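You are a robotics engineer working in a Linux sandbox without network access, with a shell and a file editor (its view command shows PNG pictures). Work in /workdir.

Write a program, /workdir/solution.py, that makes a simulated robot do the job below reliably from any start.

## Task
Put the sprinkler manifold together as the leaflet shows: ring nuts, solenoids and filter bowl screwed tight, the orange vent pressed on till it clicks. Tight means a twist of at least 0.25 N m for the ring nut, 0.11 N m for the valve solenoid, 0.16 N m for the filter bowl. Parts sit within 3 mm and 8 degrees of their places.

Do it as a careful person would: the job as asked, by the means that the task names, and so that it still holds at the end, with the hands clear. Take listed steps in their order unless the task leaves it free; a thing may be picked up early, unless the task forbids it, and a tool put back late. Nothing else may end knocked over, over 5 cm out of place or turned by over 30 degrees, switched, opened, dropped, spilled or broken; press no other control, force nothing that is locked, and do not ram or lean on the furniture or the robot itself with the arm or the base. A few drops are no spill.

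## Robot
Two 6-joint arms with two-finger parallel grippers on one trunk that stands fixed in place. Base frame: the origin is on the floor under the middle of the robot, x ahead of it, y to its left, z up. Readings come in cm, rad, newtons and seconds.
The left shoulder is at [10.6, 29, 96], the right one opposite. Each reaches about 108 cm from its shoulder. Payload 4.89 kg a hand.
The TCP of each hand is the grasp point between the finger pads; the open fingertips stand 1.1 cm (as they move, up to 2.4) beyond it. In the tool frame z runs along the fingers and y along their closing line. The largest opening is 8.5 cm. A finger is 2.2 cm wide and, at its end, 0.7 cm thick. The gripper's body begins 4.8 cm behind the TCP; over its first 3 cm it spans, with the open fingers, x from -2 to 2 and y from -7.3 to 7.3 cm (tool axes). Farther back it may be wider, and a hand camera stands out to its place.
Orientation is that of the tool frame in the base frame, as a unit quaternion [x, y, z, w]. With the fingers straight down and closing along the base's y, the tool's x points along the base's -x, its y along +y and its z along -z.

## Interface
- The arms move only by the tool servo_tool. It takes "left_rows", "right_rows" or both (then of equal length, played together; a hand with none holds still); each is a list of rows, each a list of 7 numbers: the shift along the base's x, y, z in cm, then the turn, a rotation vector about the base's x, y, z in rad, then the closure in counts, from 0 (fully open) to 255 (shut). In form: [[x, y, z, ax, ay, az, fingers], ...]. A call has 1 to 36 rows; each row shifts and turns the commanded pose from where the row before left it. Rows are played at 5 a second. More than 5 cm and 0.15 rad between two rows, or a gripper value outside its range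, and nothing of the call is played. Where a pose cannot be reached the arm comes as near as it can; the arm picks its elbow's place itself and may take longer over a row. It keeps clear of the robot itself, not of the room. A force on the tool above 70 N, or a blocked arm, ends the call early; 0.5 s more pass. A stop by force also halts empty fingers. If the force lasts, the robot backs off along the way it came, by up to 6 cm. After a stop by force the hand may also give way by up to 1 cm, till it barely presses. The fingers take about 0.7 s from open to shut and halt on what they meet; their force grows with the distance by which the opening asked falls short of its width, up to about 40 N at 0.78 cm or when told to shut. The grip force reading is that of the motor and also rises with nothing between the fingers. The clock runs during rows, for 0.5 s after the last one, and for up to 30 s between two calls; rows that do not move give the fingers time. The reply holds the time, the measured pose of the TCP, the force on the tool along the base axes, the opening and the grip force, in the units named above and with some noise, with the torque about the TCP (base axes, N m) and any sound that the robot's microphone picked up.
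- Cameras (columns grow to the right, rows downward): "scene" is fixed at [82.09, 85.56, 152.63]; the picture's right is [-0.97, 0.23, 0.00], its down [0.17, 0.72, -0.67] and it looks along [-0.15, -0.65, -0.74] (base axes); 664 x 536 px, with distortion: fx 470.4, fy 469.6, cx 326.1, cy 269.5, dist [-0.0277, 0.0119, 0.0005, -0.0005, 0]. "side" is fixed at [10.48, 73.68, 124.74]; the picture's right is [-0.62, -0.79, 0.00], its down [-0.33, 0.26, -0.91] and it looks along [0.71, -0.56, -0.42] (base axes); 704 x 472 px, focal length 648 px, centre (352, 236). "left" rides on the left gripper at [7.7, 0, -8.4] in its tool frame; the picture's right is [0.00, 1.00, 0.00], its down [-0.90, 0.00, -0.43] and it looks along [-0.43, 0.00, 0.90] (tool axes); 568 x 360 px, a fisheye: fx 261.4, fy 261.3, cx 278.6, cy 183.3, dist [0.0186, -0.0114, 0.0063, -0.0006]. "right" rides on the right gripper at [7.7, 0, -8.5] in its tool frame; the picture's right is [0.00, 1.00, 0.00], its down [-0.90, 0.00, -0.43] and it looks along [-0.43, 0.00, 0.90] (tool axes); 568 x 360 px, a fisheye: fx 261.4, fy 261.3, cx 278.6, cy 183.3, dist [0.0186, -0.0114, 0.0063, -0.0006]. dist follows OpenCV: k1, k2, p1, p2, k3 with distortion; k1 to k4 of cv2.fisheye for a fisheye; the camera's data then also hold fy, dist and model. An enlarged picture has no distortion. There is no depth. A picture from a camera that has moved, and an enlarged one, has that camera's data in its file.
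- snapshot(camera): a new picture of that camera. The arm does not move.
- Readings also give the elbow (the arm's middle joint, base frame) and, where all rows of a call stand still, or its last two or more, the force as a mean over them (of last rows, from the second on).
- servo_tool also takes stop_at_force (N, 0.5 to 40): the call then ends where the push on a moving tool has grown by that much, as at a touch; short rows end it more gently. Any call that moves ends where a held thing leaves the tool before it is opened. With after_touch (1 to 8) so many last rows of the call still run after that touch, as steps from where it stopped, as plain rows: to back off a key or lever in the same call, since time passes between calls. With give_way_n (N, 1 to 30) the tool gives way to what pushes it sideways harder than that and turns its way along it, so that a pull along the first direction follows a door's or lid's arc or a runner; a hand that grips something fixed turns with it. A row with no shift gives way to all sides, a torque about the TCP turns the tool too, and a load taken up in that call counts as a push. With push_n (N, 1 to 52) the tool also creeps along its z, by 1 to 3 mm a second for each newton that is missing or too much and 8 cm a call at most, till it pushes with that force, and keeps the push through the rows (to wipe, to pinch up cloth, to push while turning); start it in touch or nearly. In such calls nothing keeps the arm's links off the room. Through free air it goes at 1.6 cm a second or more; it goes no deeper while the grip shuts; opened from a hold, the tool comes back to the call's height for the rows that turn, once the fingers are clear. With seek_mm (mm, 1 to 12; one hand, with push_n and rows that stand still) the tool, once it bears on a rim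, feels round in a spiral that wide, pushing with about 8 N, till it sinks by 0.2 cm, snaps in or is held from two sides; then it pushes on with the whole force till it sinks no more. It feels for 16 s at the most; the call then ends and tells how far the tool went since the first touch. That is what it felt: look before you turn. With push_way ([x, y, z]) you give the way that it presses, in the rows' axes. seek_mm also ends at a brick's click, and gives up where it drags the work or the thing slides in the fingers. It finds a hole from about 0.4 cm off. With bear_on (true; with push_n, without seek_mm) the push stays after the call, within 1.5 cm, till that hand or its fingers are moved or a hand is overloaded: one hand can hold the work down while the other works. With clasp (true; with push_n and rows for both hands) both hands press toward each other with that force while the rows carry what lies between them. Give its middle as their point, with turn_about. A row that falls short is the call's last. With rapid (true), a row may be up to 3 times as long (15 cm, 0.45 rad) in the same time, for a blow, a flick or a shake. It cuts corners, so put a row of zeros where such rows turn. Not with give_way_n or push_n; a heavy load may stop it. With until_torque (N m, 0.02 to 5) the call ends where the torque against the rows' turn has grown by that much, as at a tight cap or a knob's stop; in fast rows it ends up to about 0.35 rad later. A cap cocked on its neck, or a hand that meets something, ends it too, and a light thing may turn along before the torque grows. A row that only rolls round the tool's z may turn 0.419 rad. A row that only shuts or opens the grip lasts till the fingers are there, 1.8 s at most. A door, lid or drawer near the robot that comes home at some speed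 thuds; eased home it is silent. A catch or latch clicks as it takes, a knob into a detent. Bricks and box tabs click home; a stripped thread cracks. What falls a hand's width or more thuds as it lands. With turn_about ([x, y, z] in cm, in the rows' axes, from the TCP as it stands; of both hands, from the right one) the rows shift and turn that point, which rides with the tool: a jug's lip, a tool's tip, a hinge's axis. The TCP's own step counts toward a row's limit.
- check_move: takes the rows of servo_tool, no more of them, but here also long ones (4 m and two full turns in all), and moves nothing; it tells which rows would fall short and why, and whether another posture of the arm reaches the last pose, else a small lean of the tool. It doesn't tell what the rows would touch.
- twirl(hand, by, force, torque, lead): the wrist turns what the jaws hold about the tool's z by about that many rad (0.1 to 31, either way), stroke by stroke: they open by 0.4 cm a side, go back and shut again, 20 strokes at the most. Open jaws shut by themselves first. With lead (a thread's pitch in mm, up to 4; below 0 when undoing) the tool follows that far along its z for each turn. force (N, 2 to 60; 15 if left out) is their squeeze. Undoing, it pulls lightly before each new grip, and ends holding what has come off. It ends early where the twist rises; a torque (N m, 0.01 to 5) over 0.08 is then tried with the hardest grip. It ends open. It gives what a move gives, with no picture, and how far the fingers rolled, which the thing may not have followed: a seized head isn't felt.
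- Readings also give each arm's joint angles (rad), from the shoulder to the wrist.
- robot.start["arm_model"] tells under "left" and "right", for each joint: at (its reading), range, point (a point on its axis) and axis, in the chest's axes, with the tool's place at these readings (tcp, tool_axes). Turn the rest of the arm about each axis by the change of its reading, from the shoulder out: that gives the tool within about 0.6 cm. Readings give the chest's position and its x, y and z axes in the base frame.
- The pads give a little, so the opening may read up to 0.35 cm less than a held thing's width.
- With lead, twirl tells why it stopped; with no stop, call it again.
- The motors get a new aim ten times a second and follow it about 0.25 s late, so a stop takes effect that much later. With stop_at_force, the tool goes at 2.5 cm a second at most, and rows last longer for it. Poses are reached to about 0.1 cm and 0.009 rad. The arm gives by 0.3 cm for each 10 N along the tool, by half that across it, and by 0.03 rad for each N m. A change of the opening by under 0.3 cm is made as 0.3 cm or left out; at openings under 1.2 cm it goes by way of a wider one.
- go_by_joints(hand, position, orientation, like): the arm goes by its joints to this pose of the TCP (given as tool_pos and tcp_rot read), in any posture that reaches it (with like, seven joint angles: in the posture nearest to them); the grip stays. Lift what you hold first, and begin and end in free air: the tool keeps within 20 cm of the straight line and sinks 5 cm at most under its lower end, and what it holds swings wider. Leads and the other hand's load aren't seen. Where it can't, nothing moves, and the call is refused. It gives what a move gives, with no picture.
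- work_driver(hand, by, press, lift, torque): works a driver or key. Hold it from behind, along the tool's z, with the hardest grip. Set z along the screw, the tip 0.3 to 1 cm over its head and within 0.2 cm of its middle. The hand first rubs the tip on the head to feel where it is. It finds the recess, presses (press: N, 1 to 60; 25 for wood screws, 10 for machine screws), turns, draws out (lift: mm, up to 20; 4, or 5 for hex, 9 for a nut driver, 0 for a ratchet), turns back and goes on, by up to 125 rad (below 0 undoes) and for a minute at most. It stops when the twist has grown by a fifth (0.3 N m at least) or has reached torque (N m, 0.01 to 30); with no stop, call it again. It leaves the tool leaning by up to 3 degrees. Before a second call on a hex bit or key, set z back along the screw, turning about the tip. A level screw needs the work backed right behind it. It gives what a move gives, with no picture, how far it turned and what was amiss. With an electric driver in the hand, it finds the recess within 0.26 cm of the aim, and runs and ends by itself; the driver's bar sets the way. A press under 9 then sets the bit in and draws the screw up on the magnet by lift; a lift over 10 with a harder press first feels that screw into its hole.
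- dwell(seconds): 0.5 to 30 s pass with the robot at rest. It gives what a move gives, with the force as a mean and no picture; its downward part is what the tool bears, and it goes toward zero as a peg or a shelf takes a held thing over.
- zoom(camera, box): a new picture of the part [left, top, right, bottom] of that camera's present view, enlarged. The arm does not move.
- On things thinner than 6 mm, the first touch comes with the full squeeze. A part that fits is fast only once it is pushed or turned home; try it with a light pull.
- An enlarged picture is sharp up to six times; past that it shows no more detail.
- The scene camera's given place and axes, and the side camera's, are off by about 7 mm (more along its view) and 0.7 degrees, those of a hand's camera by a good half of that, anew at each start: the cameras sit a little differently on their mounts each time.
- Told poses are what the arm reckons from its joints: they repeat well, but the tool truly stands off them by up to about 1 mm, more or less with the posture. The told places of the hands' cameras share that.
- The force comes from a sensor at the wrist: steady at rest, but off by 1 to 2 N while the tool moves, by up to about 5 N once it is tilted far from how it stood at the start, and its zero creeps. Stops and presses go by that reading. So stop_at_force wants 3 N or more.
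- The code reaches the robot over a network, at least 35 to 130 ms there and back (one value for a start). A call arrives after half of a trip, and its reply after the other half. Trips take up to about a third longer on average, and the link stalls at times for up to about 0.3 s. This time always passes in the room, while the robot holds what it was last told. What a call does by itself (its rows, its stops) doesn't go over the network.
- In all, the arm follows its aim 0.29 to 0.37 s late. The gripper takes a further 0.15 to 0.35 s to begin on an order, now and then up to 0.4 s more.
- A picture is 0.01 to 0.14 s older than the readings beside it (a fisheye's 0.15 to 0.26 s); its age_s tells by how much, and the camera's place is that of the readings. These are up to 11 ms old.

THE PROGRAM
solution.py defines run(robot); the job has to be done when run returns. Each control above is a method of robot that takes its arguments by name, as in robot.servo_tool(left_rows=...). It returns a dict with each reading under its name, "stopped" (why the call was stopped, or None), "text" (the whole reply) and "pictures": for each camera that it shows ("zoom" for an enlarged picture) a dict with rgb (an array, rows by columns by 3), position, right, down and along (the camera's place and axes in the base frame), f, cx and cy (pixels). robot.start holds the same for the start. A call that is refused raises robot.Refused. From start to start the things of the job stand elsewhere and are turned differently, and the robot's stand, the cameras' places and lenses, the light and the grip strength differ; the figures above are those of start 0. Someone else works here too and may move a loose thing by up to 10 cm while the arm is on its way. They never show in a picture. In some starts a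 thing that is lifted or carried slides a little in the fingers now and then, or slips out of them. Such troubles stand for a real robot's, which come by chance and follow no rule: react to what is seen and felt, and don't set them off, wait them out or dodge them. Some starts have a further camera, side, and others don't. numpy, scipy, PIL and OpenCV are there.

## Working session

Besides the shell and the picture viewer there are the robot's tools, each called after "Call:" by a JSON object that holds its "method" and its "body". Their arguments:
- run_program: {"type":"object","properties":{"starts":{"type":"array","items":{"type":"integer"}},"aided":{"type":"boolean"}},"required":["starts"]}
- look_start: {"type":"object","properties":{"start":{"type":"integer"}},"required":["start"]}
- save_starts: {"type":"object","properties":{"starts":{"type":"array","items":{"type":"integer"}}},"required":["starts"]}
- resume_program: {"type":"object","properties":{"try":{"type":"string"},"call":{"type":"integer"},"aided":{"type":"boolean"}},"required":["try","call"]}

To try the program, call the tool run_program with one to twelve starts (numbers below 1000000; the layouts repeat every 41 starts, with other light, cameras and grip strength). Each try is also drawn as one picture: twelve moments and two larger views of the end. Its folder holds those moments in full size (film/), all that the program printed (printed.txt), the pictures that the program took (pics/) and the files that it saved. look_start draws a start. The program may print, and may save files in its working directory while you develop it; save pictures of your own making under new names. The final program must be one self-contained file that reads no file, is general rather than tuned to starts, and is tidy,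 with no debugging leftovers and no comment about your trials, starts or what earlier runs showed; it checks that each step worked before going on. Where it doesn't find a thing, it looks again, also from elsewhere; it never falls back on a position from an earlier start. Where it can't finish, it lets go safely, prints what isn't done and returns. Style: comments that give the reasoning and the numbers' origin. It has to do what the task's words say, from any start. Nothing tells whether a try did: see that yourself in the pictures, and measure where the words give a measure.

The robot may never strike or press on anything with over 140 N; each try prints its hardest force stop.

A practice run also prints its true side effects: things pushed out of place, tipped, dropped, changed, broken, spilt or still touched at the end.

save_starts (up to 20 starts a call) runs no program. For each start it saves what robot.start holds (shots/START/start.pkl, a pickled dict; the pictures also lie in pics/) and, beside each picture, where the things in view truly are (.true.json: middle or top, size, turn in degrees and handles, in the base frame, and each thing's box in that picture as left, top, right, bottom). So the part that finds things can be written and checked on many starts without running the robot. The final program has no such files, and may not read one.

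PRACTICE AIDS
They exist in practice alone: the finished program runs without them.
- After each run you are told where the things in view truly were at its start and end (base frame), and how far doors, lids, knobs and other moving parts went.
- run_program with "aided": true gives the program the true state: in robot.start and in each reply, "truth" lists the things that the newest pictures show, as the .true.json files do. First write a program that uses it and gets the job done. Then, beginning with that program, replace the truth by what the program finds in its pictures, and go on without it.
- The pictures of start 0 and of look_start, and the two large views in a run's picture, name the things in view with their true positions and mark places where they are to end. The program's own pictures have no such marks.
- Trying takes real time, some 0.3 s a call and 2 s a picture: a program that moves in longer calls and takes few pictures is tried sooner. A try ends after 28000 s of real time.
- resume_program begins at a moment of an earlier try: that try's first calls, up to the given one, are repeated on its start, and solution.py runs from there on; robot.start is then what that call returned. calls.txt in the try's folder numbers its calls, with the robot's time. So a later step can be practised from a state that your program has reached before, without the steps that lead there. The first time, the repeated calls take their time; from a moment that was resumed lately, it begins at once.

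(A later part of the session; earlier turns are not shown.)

```bash
cd /workdir; ls; ls runs | tail -5; wc -l src/*
```

```text
__pycache__
dev
mont.py
pics
runs
shots
show_truth.py
solution.py
src
src_bak_1020
start0
tmp
023_start50
023_start53
023_start56
023_start63
023_start67
  328 src/a_shapes.py
  357 src/b_vision.py
  291 src/c_bench.py
  333 src/d_arm.py
  145 src/e_grasp.py
  460 src/f_job.py
 1914 total
```

```bash
cd /workdir; for s in 43 46 48 50 53 56 63 67; do echo "=== $s"; grep -E "DROP|SETBACK|LOST|Traceback|ROUGH|Error" runs/023_start$s/log.txt | cut -c1-200; done
```

```text
=== 43
   139 c63 DROP diaphragm from [75.14 36.28 80.44] to [75.9 37.  76.2] tilt 0 local [-8.01 16.53  2.31]
   139 c63 !!!!! SETBACK harness drop
   219 c102 !!!!! SETBACK the diaphragm is not where it was
   411 c207 DROP spring from [78.81 20.02 85.05] to [84.8 17.3 76.8] tilt 90 local [6.62 0.57 2.93]
   411 c207 !!!!! SETBACK harness drop
   483 c242 !!!!! SETBACK there is no way to grip the spring
   588 c294 DROP solenoid from [80.92 11.16 83.34] to [76.6 -6.2 76.5] tilt 90 local [  6.2  -24.35   2.61]
   588 c294 !!!!! SETBACK harness drop
   656 c329 !!!!! SETBACK there is no way to grip the spring
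   728 c363 !!!!! SETBACK there is no way to grip the spring
   799 c397 !!!!! SETBACK there is no way to grip the spring
Traceback (most recent call last):
RuntimeError: harness: too many setbacks
   799 c397 LOST spring
   990 c496 DROP ring nut from [82.2  14.19 87.33] to [76.3  6.1 74.9] tilt 180 local [  2.05 -12.74   1.03]
   990 c496 !!!!! SETBACK harness drop
  1239 c601 DROP solenoid from [80.52  4.28 81.08] to [82.1  6.  75.3] tilt 90 local [  7.7  -10.96   1.37]
  1239 c601 !!!!! SETBACK harness drop
  1684 c812 !!!!! SETBACK no solenoid is to be seen
  1863 c902 !!!!! SETBACK no solenoid is to be seen
  2065 c998 !!!!! SETBACK no solenoid is to be seen
  2257 c1088 !!!!! SETBACK no solenoid is to be seen
  2438 c1172 !!!!! SETBACK no solenoid is to be seen
  2616 c1256 !!!!! SETBACK no solenoid is to be seen
Traceback (most recent call last):
RuntimeError: harness: too many setbacks
  2616 c1256 LOST solenoid
  2971 c1413 DROP air vent from [91.29  1.46 79.65] to [92.  -0.9 76.6] tilt 85 local [ 19.33 -14.3    2.66]
  2971 c1413 !!!!! SETBACK harness drop
=== 46
   135 c60 DROP diaphragm from [74.74 29.8  83.65] to [74.1 31.  77. ] tilt 0 local [-13.24  -6.7    3.09]
   135 c60 !!!!! SETBACK harness drop
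   333 c165 DROP spring from [87.76 27.41 85.85] to [94.2 29.3 74.8] tilt 90 local [-10.71  13.34   0.87]
   333 c165 !!!!! SETBACK harness drop
   615 c313 DROP bonnet from [81.1  50.76 80.19] to [81.3 48.8 76.6] tilt 0 local [-30.71   1.35   2.68]
   615 c313 !!!!! SETBACK harness drop
   977 c488 DROP ring nut from [75.91 -4.9  82.73] to [77.  -4.3 76.1] tilt 0 local [22.12 -5.09  2.14]
   977 c488 !!!!! SETBACK harness drop
  1234 c597 DROP solenoid from [ 74.05 -10.82  79.95] to [86.  -3.2 76.5] tilt 90 local [21.31  4.26  2.52]
  1234 c597 !!!!! SETBACK harness drop
  1495 c710 DROP solenoid from [86.2   8.25 87.33] to [85.5 18.1 81.4] tilt 0 local [-0.05  4.35  7.45]
  1495 c710 !!!!! SETBACK harness drop
  1832 c862 DROP filter screen from [78.49 25.83 85.92] to [68.  34.7 75.1] tilt 90 local [-17.06 -12.6    1.14]
  1832 c862 !!!!! SETBACK harness drop
  2017 c957 DROP filter bowl from [ 99.1  -14.07  82.2 ] to [110.3 -24.4  76. ] tilt 94 local [43.07 28.15  2.01]
  2017 c957 !!!!! SETBACK harness drop
  2145 c1023 !!!!! SETBACK no filter bowl is to be seen
  2276 c1089 !!!!! SETBACK no filter bowl is to be seen
  2409 c1155 !!!!! SETBACK no filter bowl is to be seen
  2540 c1221 !!!!! SETBACK no filter bowl is to be seen
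  2671 c1287 !!!!! SETBACK no filter bowl is to be seen
Traceback (most recent call last):
RuntimeError: harness: too many setbacks
  2671 c1287 LOST filter bowl
  2745 c1327 DROP air vent from [90.36 -3.24 80.73] to [95.1 -0.6 76.8] tilt 180 local [18.89 13.54  2.66]
  2745 c1327 !!!!! SETBACK harness drop
=== 48
   139 c61 DROP diaphragm from [76.74 33.45 83.78] to [70.  30.7 74.9] tilt 132 local [-10.37 -12.89   0.96]
   139 c61 !!!!! SETBACK harness drop
   232 c104 !!!!! SETBACK the fingers did not close on what they were meant to
   323 c148 !!!!! SETBACK the fingers did not close on what they were meant to
   421 c192 !!!!! SETBACK the fingers did not close on what they were meant to
   519 c236 !!!!! SETBACK the fingers did not close on what they were meant to
   617 c280 !!!!! SETBACK the fingers did not close on what they were meant to
Traceback (most recent call last):
RuntimeError: harness: too many setbacks
   617 c280 LOST diaphragm
   707 c318 !!!!! SETBACK the fingers did not close on what they were meant to
   795 c356 !!!!! SETBACK the fingers did not close on what they were meant to
   878 c394 !!!!! SETBACK the fingers did not close on what they were meant to
   959 c432 !!!!! SETBACK the fingers did not close on what they were meant to
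  1042 c470 !!!!! SETBACK the fingers did not close on what they were meant to
  1124 c508 !!!!! SETBACK the fingers did not close on what they were meant to
Traceback (most recent call last):
RuntimeError: harness: too many setbacks
  1124 c508 LOST diaphragm
  1218 c558 DROP solenoid from [82.05 -1.36 79.54] to [82.7 -4.  76.5] tilt 90 local [25.65 -4.57  2.55]
  1218 c558 !!!!! SETBACK harness drop
  1640 c748 !!!!! SETBACK no solenoid is to be seen
  1799 c826 !!!!! SETBACK no solenoid is to be seen
  1968 c910 !!!!! SETBACK no solenoid is to be seen
  2127 c988 !!!!! SETBACK no solenoid is to be seen
  2292 c1060 !!!!! SETBACK no solenoid is to be seen
  2465 c1138 !!!!! SETBACK no solenoid is to be seen
Traceback (most recent call last):
RuntimeError: harness: too many setbacks
  2465 c1138 LOST solenoid
=== 50
   142 c60 DROP diaphragm from [76.68 21.79 83.48] to [75.8 22.8 77.1] tilt 3 local [ 3.57 -6.05  3.16]
   142 c60 !!!!! SETBACK harness drop
   295 c137 DROP diaphragm from [72.19 20.63 83.81] to [80.1 19.9 80.1] tilt 0 local [-0.12 -2.39  6.11]
   295 c137 !!!!! SETBACK harness drop
   360 c166 !!!!! SETBACK there is no way to grip the diaphragm
   426 c194 !!!!! SETBACK there is no way to grip the diaphragm
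   493 c222 !!!!! SETBACK there is no way to grip the diaphragm
   559 c250 !!!!! SETBACK there is no way to grip the diaphragm
   624 c278 !!!!! SETBACK there is no way to grip the diaphragm
Traceback (most recent call last):
RuntimeError: harness: too many setbacks
   624 c278 LOST diaphragm
   708 c317 DROP spring from [80.13 22.07 84.91] to [85.1 25.9 76.8] tilt 91 local [-6.17 -7.34  2.71]
   708 c317 !!!!! SETBACK harness drop
   779 c349 !!!!! SETBACK the spring is not where it was
   960 c440 DROP bonnet from [73.14 41.36 80.24] to [88.3 59.7 75.6] tilt 8 local [-15.72 -39.93   1.53]
   960 c440 !!!!! SETBACK harness drop
  1282 c578 DROP solenoid from [78.52  4.47 81.05] to [87.  -6.1 76.5] tilt 92 local [-2.01 24.44  2.48]
  1282 c578 !!!!! SETBACK harness drop
  1712 c772 pick left ROUGH hand tilt 30 held [0.   0.06 1.9 ] lean 60 w4.8
  1808 c825 !!!!! SETBACK the part slipped out of the fingers
  2172 c994 DROP filter bowl from [ 89.3  -12.89  84.49] to [ 92.1 -13.8  78.5] tilt 0 local [-5.95 32.87  4.47]
  2172 c994 !!!!! SETBACK harness drop
  2475 c1125 DROP air vent from [90.05  8.32 84.36] to [93.3  7.7 75.4] tilt 85 local [-10.99  12.05   1.37]
  2475 c1125 !!!!! SETBACK harness drop
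=== 53
   140 c60 DROP diaphragm from [79.62 16.93 83.82] to [77.7 17.5 76.9] tilt 132 local [-4.19  1.93  2.96]
   140 c60 !!!!! SETBACK harness drop
   167 c77 !!!!! SETBACK the manifold is not where it was
   217 c95 !!!!! SETBACK there is no way to grip the diaphragm
   289 c129 !!!!! SETBACK there is no way to grip the diaphragm
   359 c163 !!!!! SETBACK there is no way to grip the diaphragm
   435 c197 !!!!! SETBACK there is no way to grip the diaphragm
   511 c231 !!!!! SETBACK there is no way to grip the diaphragm
Traceback (most recent call last):
RuntimeError: harness: too many setbacks
   511 c231 LOST diaphragm
   648 c299 DROP spring from [92.96 12.54 85.72] to [100.4  21.   74.8] tilt 90 local [17.42  9.73  0.84]
   648 c299 !!!!! SETBACK harness drop
   836 c394 DROP bonnet from [88.4  11.7  86.48] to [98.9 14.3 75.4] tilt 0 local [17.27  2.88  1.39]
   836 c394 !!!!! SETBACK harness drop
   864 c411 !!!!! SETBACK the manifold is not where it was
   864 c411 !!!!! SETBACK the manifold is not where it was
   892 c427 !!!!! SETBACK the manifold is not where it was
   892 c427 !!!!! SETBACK the manifold is not where it was
  1204 c560 DROP solenoid from [80.76  8.9  84.  ] to [81.5  5.6 75.3] tilt 90 local [ 1.92 -9.11  1.3 ]
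  1204 c560 !!!!! SETBACK harness drop
  1227 c576 !!!!! SETBACK the manifold is not where it was
  1696 c787 !!!!! SETBACK no solenoid is to be seen
  1849 c859 !!!!! SETBACK no solenoid is to be seen
  2011 c937 !!!!! SETBACK no solenoid is to be seen
  2163 c1003 !!!!! SETBACK no solenoid is to be seen
  2325 c1075 !!!!! SETBACK no solenoid is to be seen
  2515 c1165 !!!!! SETBACK no solenoid is to be seen
Traceback (most recent call last):
RuntimeError: harness: too many setbacks
  2515 c1165 LOST solenoid
  2543 c1181 !!!!! SETBACK the manifold is not where it was
  2657 c1237 DROP filter bowl from [89.57 -6.05 82.06] to [90.6 -1.7 77.2] tilt 93 local [ 12.22 -14.56   3.19]
  2657 c1237 !!!!! SETBACK harness drop
  2959 c1368 DROP air vent from [82.36  9.59 86.33] to [84.7  8.5 77.7] tilt 174 local [ 4.54 -5.68  3.65]
  2959 c1368 !!!!! SETBACK harness drop
  3176 c1471 !!!!! SETBACK the air vent does not go onto its seat
=== 56
   138 c60 DROP diaphragm from [80.32 25.35 85.78] to [81.1 25.2 79.9] tilt 0 local [-12.87  -2.25   5.96]
   138 c60 !!!!! SETBACK harness drop
   409 c198 DROP spring from [81.25 19.12 85.1 ] to [80.8 12.2 80.6] tilt 0 local [ 0.15 -2.49  6.65]
   409 c198 !!!!! SETBACK harness drop
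   663 c322 DROP bonnet from [78.82 19.25 84.85] to [80.9 12.2 80.9] tilt 0 local [ 0.16 -2.37  6.92]
   663 c322 !!!!! SETBACK harness drop
   818 c389 !!!!! SETBACK no bonnet is to be seen
   976 c455 !!!!! SETBACK no bonnet is to be seen
  1131 c521 !!!!! SETBACK no bonnet is to be seen
  1290 c587 !!!!! SETBACK no bonnet is to be seen
  1445 c653 !!!!! SETBACK no bonnet is to be seen
Traceback (most recent call last):
RuntimeError: harness: too many setbacks
  1445 c653 LOST bonnet
  1534 c692 DROP ring nut from [82.82  9.13 87.62] to [88.8  8.  76.9] tilt 180 local [4.28 5.57 2.93]
  1534 c692 !!!!! SETBACK harness drop
  1999 c887 DROP solenoid from [87.07  7.7  86.73] to [87.3 12.2 81.4] tilt 0 local [0.11 4.19 7.4 ]
  1999 c887 !!!!! SETBACK harness drop
  2161 c956 !!!!! SETBACK the solenoid is not where it was
  2308 c1021 pick left ROUGH hand tilt 24 held [0.   0.07 1.9 ] lean -150 w4.8
  2319 c1025 !!!!! SETBACK the solenoid is not where it was
  2546 c1128 !!!!! SETBACK no solenoid is to be seen
  2782 c1235 !!!!! SETBACK the solenoid is not where it was
  2980 c1332 !!!!! SETBACK no solenoid is to be seen
Traceback (most recent call last):
RuntimeError: harness: too many setbacks
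  2980 c1332 LOST solenoid
  3057 c1373 DROP filter screen from [76.91 50.31 81.23] to [78.6 57.8 75.1] tilt 90 local [-45.35  -5.15   1.08]
  3057 c1373 !!!!! SETBACK harness drop
  3469 c1556 DROP air vent from [85.92  5.78 87.44] to [88.8  8.1 77.6] tilt 0 local [4.25 5.73 3.61]
  3469 c1556 !!!!! SETBACK harness drop
  3527 c1588 !!!!! SETBACK the air vent is not where it was
  3589 c1622 !!!!! SETBACK the air vent is not where it was
  3659 c1658 !!!!! SETBACK the fingers met something on their way
=== 63
   143 c64 DROP diaphragm from [73.02 44.27 83.07] to [77.9 47.  76.1] tilt 132 local [ 0.78 23.88  2.2 ]
   143 c64 !!!!! SETBACK harness drop
   239 c107 !!!!! SETBACK the fingers did not close on what they were meant to
   335 c151 !!!!! SETBACK the fingers did not close on what they were meant to
   430 c194 !!!!! SETBACK the fingers did not close on what they were meant to
   531 c238 !!!!! SETBACK the fingers did not close on what they were meant to
   628 c282 !!!!! SETBACK the fingers did not close on what they were meant to
Traceback (most recent call last):
RuntimeError: harness: too many setbacks
   628 c282 LOST diaphragm
   717 c320 !!!!! SETBACK the fingers did not close on what they were meant to
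   803 c358 !!!!! SETBACK the fingers did not close on what they were meant to
   890 c396 !!!!! SETBACK the fingers did not close on what they were meant to
   976 c434 !!!!! SETBACK the fingers did not close on what they were meant to
  1066 c472 !!!!! SETBACK the fingers did not close on what they were meant to
  1153 c510 !!!!! SETBACK the fingers did not close on what they were meant to
Traceback (most recent call last):
RuntimeError: harness: too many setbacks
  1153 c510 LOST diaphragm
  1246 c556 !!!!! SETBACK the part slipped out of the fingers
  1547 c690 DROP solenoid from [83.16 20.91 87.62] to [77.8 27.3 81.4] tilt 0 local [0.03 4.13 7.42]
  1547 c690 !!!!! SETBACK harness drop
  1674 c754 !!!!! SETBACK the part has turned in the fingers
  1762 c799 !!!!! SETBACK the part slipped out of the fingers
  2055 c929 DROP filter screen from [69.24 24.72 85.9 ] to [-70.2 -33.2   1.4] tilt 89 local [-150.29  -50.34  -72.53]
  2055 c929 !!!!! SETBACK harness drop
  2184 c996 !!!!! SETBACK no filter screen is to be seen
  2317 c1062 !!!!! SETBACK no filter screen is to be seen
  2448 c1128 !!!!! SETBACK no filter screen is to be seen
  2579 c1194 !!!!! SETBACK no filter screen is to be seen
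  2709 c1260 !!!!! SETBACK no filter screen is to be seen
Traceback (most recent call last):
RuntimeError: harness: too many setbacks
  2709 c1260 LOST filter screen
=== 67
   140 c61 DROP diaphragm from [76.95 28.93 85.73] to [77.4 30.1 81. ] tilt 0 local [-0.27  3.52  7.06]
   140 c61 !!!!! SETBACK harness drop
   283 c137 DROP diaphragm from [87.66 44.44 78.88] to [88.9 44.8 75.9] tilt 42 local [11.32 18.17  1.98]
   283 c137 !!!!! SETBACK harness drop
   428 c209 DROP spring from [75.26 24.51 85.85] to [96.9 54.2 75.1] tilt 0 local [19.29 27.6   1.19]
   428 c209 !!!!! SETBACK harness drop
   499 c244 !!!!! SETBACK there is no way to grip the spring
   690 c335 !!!!! SETBACK there is no way to grip the spring
   761 c369 !!!!! SETBACK there is no way to grip the spring
   832 c403 !!!!! SETBACK there is no way to grip the spring
   906 c437 !!!!! SETBACK there is no way to grip the spring
   970 c465 !!!!! SETBACK there is no way to grip the spring
  1053 c505 !!!!! SETBACK there is no way to grip the spring
Traceback (most recent call last):
RuntimeError: harness: too many setbacks
  1053 c505 LOST spring
  1137 c545 DROP bonnet from [76.65 36.58 83.18] to [71.1 38.5 75.9] tilt 119 local [-6.52 11.93  1.94]
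  1137 c545 !!!!! SETBACK harness drop
  1278 c618 DROP ring nut from [68.42 -5.01 79.81] to [69.4 -3.2 75.7] tilt 17 local [ -8.3  -29.77   1.76]
  1278 c618 !!!!! SETBACK harness drop
  1920 c891 DROP filter screen from [72.2  42.2  80.73] to [69.1 43.8 75.1] tilt 90 local [-8.36 17.15  1.13]
  1920 c891 !!!!! SETBACK harness drop
  2094 c986 DROP filter bowl from [94.82 -6.91 81.37] to [93.6 -8.6 77. ] tilt 89 local [ 15.99 -35.33   3.01]
  2094 c986 !!!!! SETBACK harness drop
  2404 c1124 DROP air vent from [72.16 26.43 89.53] to [73.3 40.7 75.4] tilt 85 local [-4.13 14.02  1.42]
  2404 c1124 !!!!! SETBACK harness drop
```

```bash
cd /workdir; cat src/f_job.py
```

```text
# ---------------------------------------------------------------- the job

class Job:
    def __init__(self, robot):
        self.bench = Bench()
        self.left, self.right = self.arms = [Arm(robot, side, self.bench) for side in ("left", "right")]
        self.random = np.random.default_rng(0)
        self.setbacks = 0      # since the last part was finished
        self.urgency = 1       # grows each time that the present part is set down, lest that go on for ever
        self.stale = False     # whether something may lie where the map does not have it
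        self.blocked = []      # spots at which setting a part down has failed
        self.clarity = 0.0     # the share of the manifold's edges that the left camera can make out

    def missing(self, kind):
        return [seat for seat in kind.seats if (kind, seat) not in self.bench.fitted]

    def use(self, arm):
        """One arm works at a time."""
        (self.right if arm is self.left else self.left).park()
        return arm

    # ---- finding things

    def wide_views(self, shift):
        return [view for arm in (self.right, self.left) for view in self.use(arm).survey(shift)]

    def look_over(self):
        """Maps the workplace, and learns from the manifold how each hand's camera truly sits."""
        bench = self.bench
        for shift in (0, 6, -6):
            views = self.wide_views(shift)
            if bench.find_manifold(views) > 0.4:   # 0.6 or more where it stands
                break
        else:
            raise Setback("the manifold is not to be seen")
        bench.find_leaflet(views)
        for view in views:
            bench.hide_leaflet(view)
        bench.map_fixtures(views)
        bench.fixed = np.maximum(bench.fixed, (bench.level + 8) * (bench.fixed > 0))   # parts may stand anywhere
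        bench.update()
        bench.origin, bench.yaw, self.clarity = self.calibrate(self.left)
        bench.level = bench.origin[2]
        self.calibrate(self.right)
        bench.map_fixtures(views)
        bench.update()
        bench.find_parts(views, LEAFLET_ORDER, self.random)

    def calibrate(self, arm):
        """Fits the manifold's pose, the tool's error and the camera's turn; returns that pose and its match."""
        def pose(x, view):
            return x[:3], spin(x[3]), camera.error_with(x[4:7], x[7:])

        camera, views = arm.camera, self.use(arm).look_round(self.bench.origin + 3 * UP, 14)
        start = np.r_[self.bench.trim_manifold(views), np.zeros(6)]
        spread = np.array([1, 1, 0.5, 0.1] + [0.1] * 3 + [0.007] * 3)   # the last six as the robot's data say
        best, best_quality = start, 0
        for attempt in range(10):
            first = start + 0.2 * bool(attempt) * spread * self.random.normal(size=10)
            x, quality = fit_edges(MANIFOLD_BODY, pose, start, spread, views,
                                   (0.7, 0.5, 0.4, 0.3, 0.2, 0.12, 0.1), 0.4, first=first)
            if quality > best_quality:
                best, best_quality = x, quality
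            if best_quality > 0.5:
                break
        if best_quality < 0.3:
            raise Setback("the manifold's outline does not show clearly enough")
        camera.error = camera.error_with(best[4:7], best[7:])
        camera.tool_error = best[4:7].clip(-0.16, 0.16)   # it is about 1 mm; more would be the pictures' error
        arm.aim = arm.at, arm.axes
        return best[:3], best[3], best_quality

    def follow_manifold(self, views, covers=()):
        """The manifold stands loose, so its place is renewed from each picture that shows it."""
        origin, yaw, quality = self.bench.fit_manifold(views, covers)
        if quality < 0.75 * self.clarity:   # at a wrong place it is under 0.7 of that, at the right one over 0.85
            raise Setback("the manifold is not where it was")
        self.bench.origin, self.bench.yaw = origin, yaw
        self.bench.update()

    def search(self, kind, shift):
        """Looks over the bench again; returns guesses at where parts of this kind are."""
        bench, views = self.bench, self.wide_views(shift)
        for view in views:
            bench.hide_leaflet(view)
        try:
            self.follow_manifold(views)
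        except Setback:
            bench.find_manifold(views)
            self.follow_manifold(views)
        bench.find_parts(views, list(filter(self.missing, LEAFLET_ORDER)), self.random)
        self.stale = False
        # One that has fallen onto the manifold comes first, as it may be in the next one's way.
        seated = [bench.seated(kind, seat, kind.rest) for seat in self.missing(kind)]
        loose, strays = [part for part in bench.loose if part.kind is kind], bench.strays(kind, views, self.random)
        return seated + (strays + loose if len(loose) < len(seated) else loose + strays)

    def examine(self, guess, arm):
        """Measures a part's pose from close by. Returns None, and forgets it, if it is not there."""
        bench, kind = self.bench, guess.kind
        on_manifold = bench.over_manifold(guess.middle, 1.0)
        views = self.use(arm).look_closely(guess.middle, kind.size + (4.5 if on_manifold else 2.2))
        bench.loose = [other for other in bench.loose if other is not guess]
        covers, guesses = [], [guess]
        if on_manifold:
            self.follow_manifold(views, [guess.solid])
            covers = bench.covers()
            guesses += [bench.seated(kind, seat, height) for seat in self.missing(kind)
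                        for height in {kind.rest, kind.home}
                        if np.linalg.norm(bench.on_manifold([*seat, 0])[:2] - guess.middle[:2]) < 3]
        guesses += search_colours(kind, views, guess.middle, ALL_WAYS, 0.8, 0.45, bench.unrest, self.random)
        part, edges, colours = best_pose(guesses, views, bench.unrest, covers)
        if kind.either_way_up and part.axis[2] < 0:
            part.axis = -part.axis
        # Nothing that it could lean on is thinner than 0.3 cm, so a smaller lean is the fit's error.
        if angle_between(part.axis, UP) * 2 * kind.radius < 0.3:
            part.axis = UP
        # Bits of the manifold pass for a grey or black part with up to 0.43 of its edges.
        found = ((edges > 0.48 or edges + colours > 1.2 or not bench.over_manifold(part.middle))
                 and edges > 0.3 and edges + colours > 0.6 and bench.open[bench.cell(part.middle)] > 0
                 and bench.unrest(kind, part.middle[None], part.axis[None]) < 0.5
                 and not any(other is kind and overlap(part, bench.seated(kind, seat, kind.home))
                             for other, seat in bench.fitted))
        if found:
            bench.loose = [part] + [other for other in bench.loose if not overlap(part, other)]
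        bench.update()
        return part if found else None

    def find(self, kind):
        """The next part of this kind, and the arm that has measured it."""
        # If the first is gone it is a hazard in an unknown place, so the search comes at once.
        known = [] if self.stale else [part for part in self.bench.loose if part.kind is kind][:1]
        searches = (self.search(kind, shift) for shift in self.random.permutation([0, 5, -5]))
        for guess in itertools.chain(known, itertools.chain.from_iterable(searches)):
            arm = self.arm_for(guess)
            part = self.examine(guess, arm)
            if part:
                return part, arm
        raise Setback(f"no {kind.name} is to be seen")

    def arm_for(self, part):
        if self.bench.over_manifold(part.middle):
            return self.left
        grasp = self.plan(part, self.arms)
        return grasp.arm if grasp else min(self.arms, key=lambda arm: np.linalg.norm(arm.base - part.middle))

    # ---- planning

    def staging_spots(self, part):
        """A dozen good places for a part, all where the left hand can take it from above."""
        spots, costs = self.bench.spots(part.kind.radius)
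        costs = costs + 0.012 * np.linalg.norm(spots - part.middle, axis=1) + self.shake(len(costs))
        costs += self.left.strain(spots + [0.7, 0, part.kind.height + 6], hand_axes(self.left.heading(spots), 0 * costs))
        for place in self.blocked:
            costs += 3 * (np.linalg.norm(spots - place, axis=1) < 8)
        chosen = []
        for i in np.argsort(costs)[:np.isfinite(costs).sum()]:
            if len(chosen) < 12 and all(np.linalg.norm(spots[i] - spots[j]) > 5 for j in chosen):
                chosen.append(i)
        return spots[chosen], costs[chosen]

    def shake(self, shape):
        """Chance added to costs after setbacks, so that the same thing is not tried for ever."""
        return self.random.uniform(0, 0.5 * min(self.setbacks, 4), shape)

    def plan(self, part, arms, for_seat=True):
        """The best grasp: one that serves to fit the part if there is any, else one to set it down."""
        best, least, ways = None, np.inf, ways_to_hold(part.kind)
        with self.bench.without(part):
            if for_seat and self.left in arms:
                straight = [way for way in ways if way[2].axis[2] < -0.95]
                for cost, (_, width, held), at, axes in grasps(self.left, part, straight, self.shake):
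                    cost += 1.5 * abs(held.axis[0])
                    if cost < least:
                        cost += seat_poses(self.left, held, width, self.missing(part.kind)[0])[2].min()
                    if cost < least:
                        best, least = Grasp(self.left, at, axes, width, held, True), cost
                if least < 3 + self.setbacks:
                    return best
            spots, costs = self.staging_spots(part)
            for arm in arms:
                for cost, (_, width, held), at, axes in grasps(arm, part, ways, self.shake):
                    # The 1.5 stands for the second grip that this will take.
                    rest, place, _ = setting_down(arm, held, width, spots, costs, self.urgency, least - cost - 1.5)
                    if place is not None:
                        best, least = Grasp(arm, at, axes, width, held, False), cost + 1.5 + rest
            for arm in arms if best is None else []:
                for cost, (_, width, held), at, axes in grasps(arm, part, ways + ways_to_pinch(part.kind), self.shake, SCANT):
                    if cost < least:
                        best, least = Grasp(arm, at, axes, width, held, False, rough=True), cost
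        return best

    # ---- handling

    def confirm(self, arm, part):
        """A last look, from just before the grip, that a part is still where it was measured."""
        views = [arm.look(part.middle, part.kind.size + 1)]
        covers = self.bench.covers() if self.bench.over_manifold(part.middle, 1.0) else []
        seen, edges = fit_part(part, views, (0.1, 0.1, 0.1, 0.05, 0.05), covers=covers)
        if edges + colour_quality(seen, views) < 0.45 or np.linalg.norm(seen.middle - part.middle) > 0.5:
            raise Setback(f"the {part.kind.name} is not where it was")

    def reach(self, arm, at, axes, width, part=None, spare=SPARE):
        """Brings the open fingers round a thing."""
        arm.width = width
        self.use(arm).grip(width + spare)
        arm.travel(at - APPROACH * axes[:, 2], axes, still=3)
        if part:
            self.confirm(arm, part)
        if arm.glide(at, step=0.3, still=2, stop_at_force=5) and np.linalg.norm(arm.at - at) > 0.3:
            arm.let_go(spare)
            raise Setback("the fingers met something on their way")

    def pick_up(self, part, grasp):
        arm = grasp.arm
        self.reach(arm, grasp.at, grasp.axes, grasp.width, part, SCANT if grasp.rough else SPARE)
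        if grasp.rough:
            arm.grip(0)
            arm.width = max(arm.gap, 0.8)
        arm.squeeze()
        self.bench.loose.remove(part)
        self.bench.update()
        arm.load = grasp.held
        arm.expect_free(arm.glide(arm.aim[0] + 2 * UP, step=0.4, still=3, stop_at_force=10))
        arm.measure_load()

    def hover(self, arm, goal, on_manifold):
        """Trims the hand's pose till the held part is seen to be at `goal()`."""
        for _ in range(4):
            view = arm.measure_load()
            held = arm.load.carried(arm.at, arm.axes)
            if on_manifold:
                self.follow_manifold([view, arm.look(goal().middle - 2 * UP, 10)], [held.solid])
            lean = np.cross(held.axis, goal().axis)
            axes = turn(unit(lean) * angle_between(held.axis, goal().axis)) @ arm.axes
            at = goal().middle - axes @ arm.load.middle
            if np.linalg.norm(lean) > 0.3 or not np.isfinite(arm.strain(at[None], axes[None])[0]):
                raise Setback("the part has turned in the fingers")
            close = np.linalg.norm(at - arm.at) < 0.3 and np.linalg.norm(lean) < 0.06
            arm.expect_free(arm.glide(at, axes, 0.5, 0 if close else 3, stop_at_force=8))
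            if close:
                return

    def set_down(self, arm):
        """Stands the held part on a free spot, or lays it there."""
        spots, costs = self.staging_spots(arm.load.carried(arm.at, arm.axes))
        _, at, axes = setting_down(arm, arm.load, arm.width, spots, costs, self.urgency)
        if at is None:
            raise Setback("no place to set the part down")
        self.blocked.append(at)
        goal = arm.load.carried(at + 1.3 * UP, axes)
        arm.travel(at + 1.3 * UP, axes, still=3)
        if goal.axis[2] > 0.99:
            self.hover(arm, lambda: goal, False)
        arm.lower(2)
        self.blocked.clear()
        self.urgency += 1
        self.bench.loose.insert(0, arm.load.carried(arm.at, arm.axes))
        self.bench.update()
        arm.let_go()

    def put_on(self, kind):
        """Lowers the part that the left hand holds onto its seat, and lets go."""
        arm, bench, seat = self.left, self.bench, self.missing(kind)[0]

        def short():
            return arm.load.carried(arm.at, arm.axes).middle[2] - bench.seated(kind, seat, kind.rest).middle[2]

        for _ in range(3):
            at, axes, costs = seat_poses(arm, arm.load, arm.width, seat)
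            # The grip was chosen to have room; if it is a hair off, the fingers may brush the seat.
            costs = np.minimum(costs, 3 + hindrance(arm, at + 0.3 * UP, axes, arm.width, 0, arm.load))
            if not np.isfinite(costs.min()):
                raise Setback("the part cannot be put on as it is held")
            best = (costs + self.shake(len(costs))).argmin()
            arm.travel(at[best] + (kind.rim + 1.2 - kind.home) * UP, axes[best], still=3)
            self.hover(arm, lambda: bench.seated(kind, seat, kind.rim + 1.2), True)
            arm.lower(short() + 0.4)
            if short() > (kind.ledge - kind.rest) / 2:
                arm.glide(arm.at, still=4, push_n=6, seek_mm=3, push_way=[0, 0, -1])
                arm.expect_free(None)
            if short() < (kind.ledge - kind.rest) * 0.65:
                bench.loose.insert(0, bench.seated(kind, seat, kind.rest))
                bench.update()
                arm.let_go(SCANT)
                return
            arm.expect_free(arm.glide(arm.at + (kind.rim + 1.2 - kind.rest - short()) * UP, step=0.4))
        raise Setback(f"the {kind.name} does not go onto its seat")

    def above_seat(self, part, seat, hold, width, depth):
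        """The best pose, fingers straight down, for a part's own height `hold` when it is home."""
        with self.bench.without(part):
            at, axes, costs = seat_poses(self.left, held_part(part.kind, hold, width, depth), width, seat)
        costs += self.left.strain(at, axes @ spin(1.8))   # the wrist needs room to tighten
        if not np.isfinite(costs.min()):
            raise Setback("the seat cannot be got at")
        best = (costs + self.shake(len(costs))).argmin()
        return at[best], axes[best]

    def screw(self, part, seat, cocked):
        """Runs a thread down and tightens it. One that has jammed short of home is first undone."""
        arm, kind = self.left, part.kind
        hold, width = kind.holds[0]
        at, axes = self.above_seat(part, seat, hold, width, 0.9)
        self.reach(arm, at + (kind.rest - kind.home) * UP, axes, width, part)
        arm.squeeze()
        arm.glide(arm.at - 0.1 * UP)
        if cocked:
            arm.call("twirl", hand=arm.side, by=-13, force=30, lead=-kind.pitch)
        arm.call("twirl", hand=arm.side, by=15, force=15, torque=0.8 * kind.tight, lead=kind.pitch)   # two turns
        arm.let_go()

        self.reach(arm, at, axes, width)
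        zero = arm.twist(4)
        arm.squeeze()
        # Pressing on it keeps the manifold from turning along; the arm gives 0.03 cm for each N.
        arm.glide(arm.aim[0] - 0.03 * 40 * kind.tight * UP, step=0.15)
        # The twist goes well beyond what is asked, and is read at rest, where the sensor is steady.
        twist = 0
        for _ in range(30):
            arm.glide(arm.aim[0], arm.aim[1] @ spin(0.06 if twist < kind.tight else 0.03), still=2)
            twist = arm.twist(1) - zero
            if twist > 1.3 * kind.tight + 0.04:
                twist = arm.twist(4) - zero
                if twist > 1.2 * kind.tight + 0.03:
                    break
        else:
            twist = arm.twist(4) - zero
        arm.let_go()
        if twist < kind.tight + 0.04:
            raise Setback(f"the {kind.name} turns and does not get tight")

    def press(self, part, seat):
        """Presses the vent home with the shut fingertips."""
        arm, kind = self.left, part.kind
        at, axes = self.above_seat(part, seat, kind.height, 0, 0)
        self.use(arm).grip(0)
        above = at + (part.middle[2] - self.bench.seated(kind, seat, kind.home).middle[2] + 0.7) * UP
        arm.travel(above, axes, still=3)
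        self.confirm(arm, part)
        for force in (26, 38):   # push fits take up to 30 N
            if not arm.clicked:
                arm.glide(at - 1.5 * UP, step=0.08, stop_at_force=force)
                arm.glide(above)
        if not arm.clicked:
            raise Setback(f"the {kind.name} does not click")

    def beyond_reach(self):
        """How far the farthest free seat is past where the left hand can work straight from above."""
        seats = self.bench.on_manifold([(*seat, 17) for kind in LEAFLET_ORDER for seat in self.missing(kind)])
        return max(np.linalg.norm(self.left.raised(seat, FINGERS_DOWN, 0)[0] - seat) for seat in seats)

    def draw_nearer(self):
        """Slides the manifold toward the robot by its main pipe."""
        arm, options = self.left, []
        for (point, width), yaw in itertools.product(PIPE_HOLDS, self.bench.yaw + np.array([0, np.pi])):
            at, axes = self.bench.on_manifold(point) + (fingertip(width) - 0.6) * UP, hand_axes(yaw, 0)
            options.append((hindrance(arm, at[None], axes[None], width)[0] + self.shake(1)[0], at, axes, width))
        cost, at, axes, width = min(options, key=lambda option: option[0])
        if not np.isfinite(cost):
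            raise Setback("the manifold is out of reach")
        self.reach(arm, at, axes, width)
        arm.squeeze()
        start = arm.at
        arm.glide(start - [self.beyond_reach() + 2, 0, 0], step=0.3, stop_at_force=25)
        self.bench.origin = self.bench.origin + (arm.at - start) * [1, 1, 0]
        self.bench.update()
        self.stale = True   # it may have pushed things aside
        arm.let_go()

    # ---- the steps

    def seat_under(self, part):
        """The free seat that a part stands on, if any, and how far it is above its final height."""
        for seat in self.missing(part.kind):
            off = part.middle - self.bench.seated(part.kind, seat, part.kind.home).middle
            if np.hypot(*off[:2]) < 0.3 and off[2] < part.kind.rest - part.kind.home + 0.3 and part.axis[2] > 0.992:
                return seat, off[2]
        return None, None

    def move(self, part, arm):
        """Takes a part to its seat, or to where that can be done from."""
        kind, grasp = part.kind, self.plan(part, [arm])
        if grasp is None:
            neighbours = [other for other in self.bench.loose[1:] if np.linalg.norm(other.middle - part.middle) < 8]
            for other in sorted(neighbours, key=lambda other: np.linalg.norm(other.middle - part.middle)):
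                part = self.examine(other, arm)
                grasp = part and self.plan(part, [arm], for_seat=False)
                if grasp:
                    break
            else:
                self.bench.loose.append(self.bench.loose.pop(0))
                raise Setback(f"there is no way to grip the {kind.name}")
        self.pick_up(part, grasp)
        if grasp.for_seat:
            self.left.clicked = False
            self.put_on(kind)
        else:
            self.set_down(arm)

    def empty(self, arm):
        if arm.load:
            self.set_down(arm)
        elif arm.closure == 255 and arm.gap > 0.3:
            arm.let_go()

    def fit(self, kind):
        """Fits one more part of this kind, going by what each look at it shows."""
        self.setbacks, self.urgency, fastened = 0, 1, False
        for _ in range(20):
            try:
                for arm in self.arms:
                    self.empty(arm)
                part, arm = self.find(kind)
                seat, above = self.seat_under(part)
                if self.beyond_reach():
                    self.draw_nearer()
                elif seat is None:
                    fastened = False
                    self.move(part, arm)
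                elif kind.rest == kind.home or (fastened and above < 0.28):
                    self.bench.loose.remove(part)
                    self.bench.fitted.append((kind, seat))
                    self.bench.update()
                    return True
                elif kind.pitch:
                    self.screw(part, seat, cocked=fastened)
                    fastened = True
                else:
                    self.press(part, seat)
                    fastened = True
            except Setback as setback:
                print(f"{kind.name}: {setback}")
                self.setbacks += 1
                self.stale = True
        return False

    def finish(self):
        """Leaves both hands empty and clear of the bench."""
        for arm in self.arms * 3:
            try:
                self.empty(arm)
                arm.park()
            except Setback as setback:
                print(setback)


def run(robot):
    job = Job(robot)
    try:
        job.look_over()
        # The leaflet's order is binding, so a part that cannot be fitted ends the work.
        all(job.fit(kind) for kind in LEAFLET_ORDER for _ in kind.seats)
    except Setback as setback:
        print(setback)
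    job.finish()
    undone = [kind.name for kind in LEAFLET_ORDER for _ in job.missing(kind)]
    print(f"Not fitted: {', '.join(undone)}." if undone else "The manifold is put together.")
```

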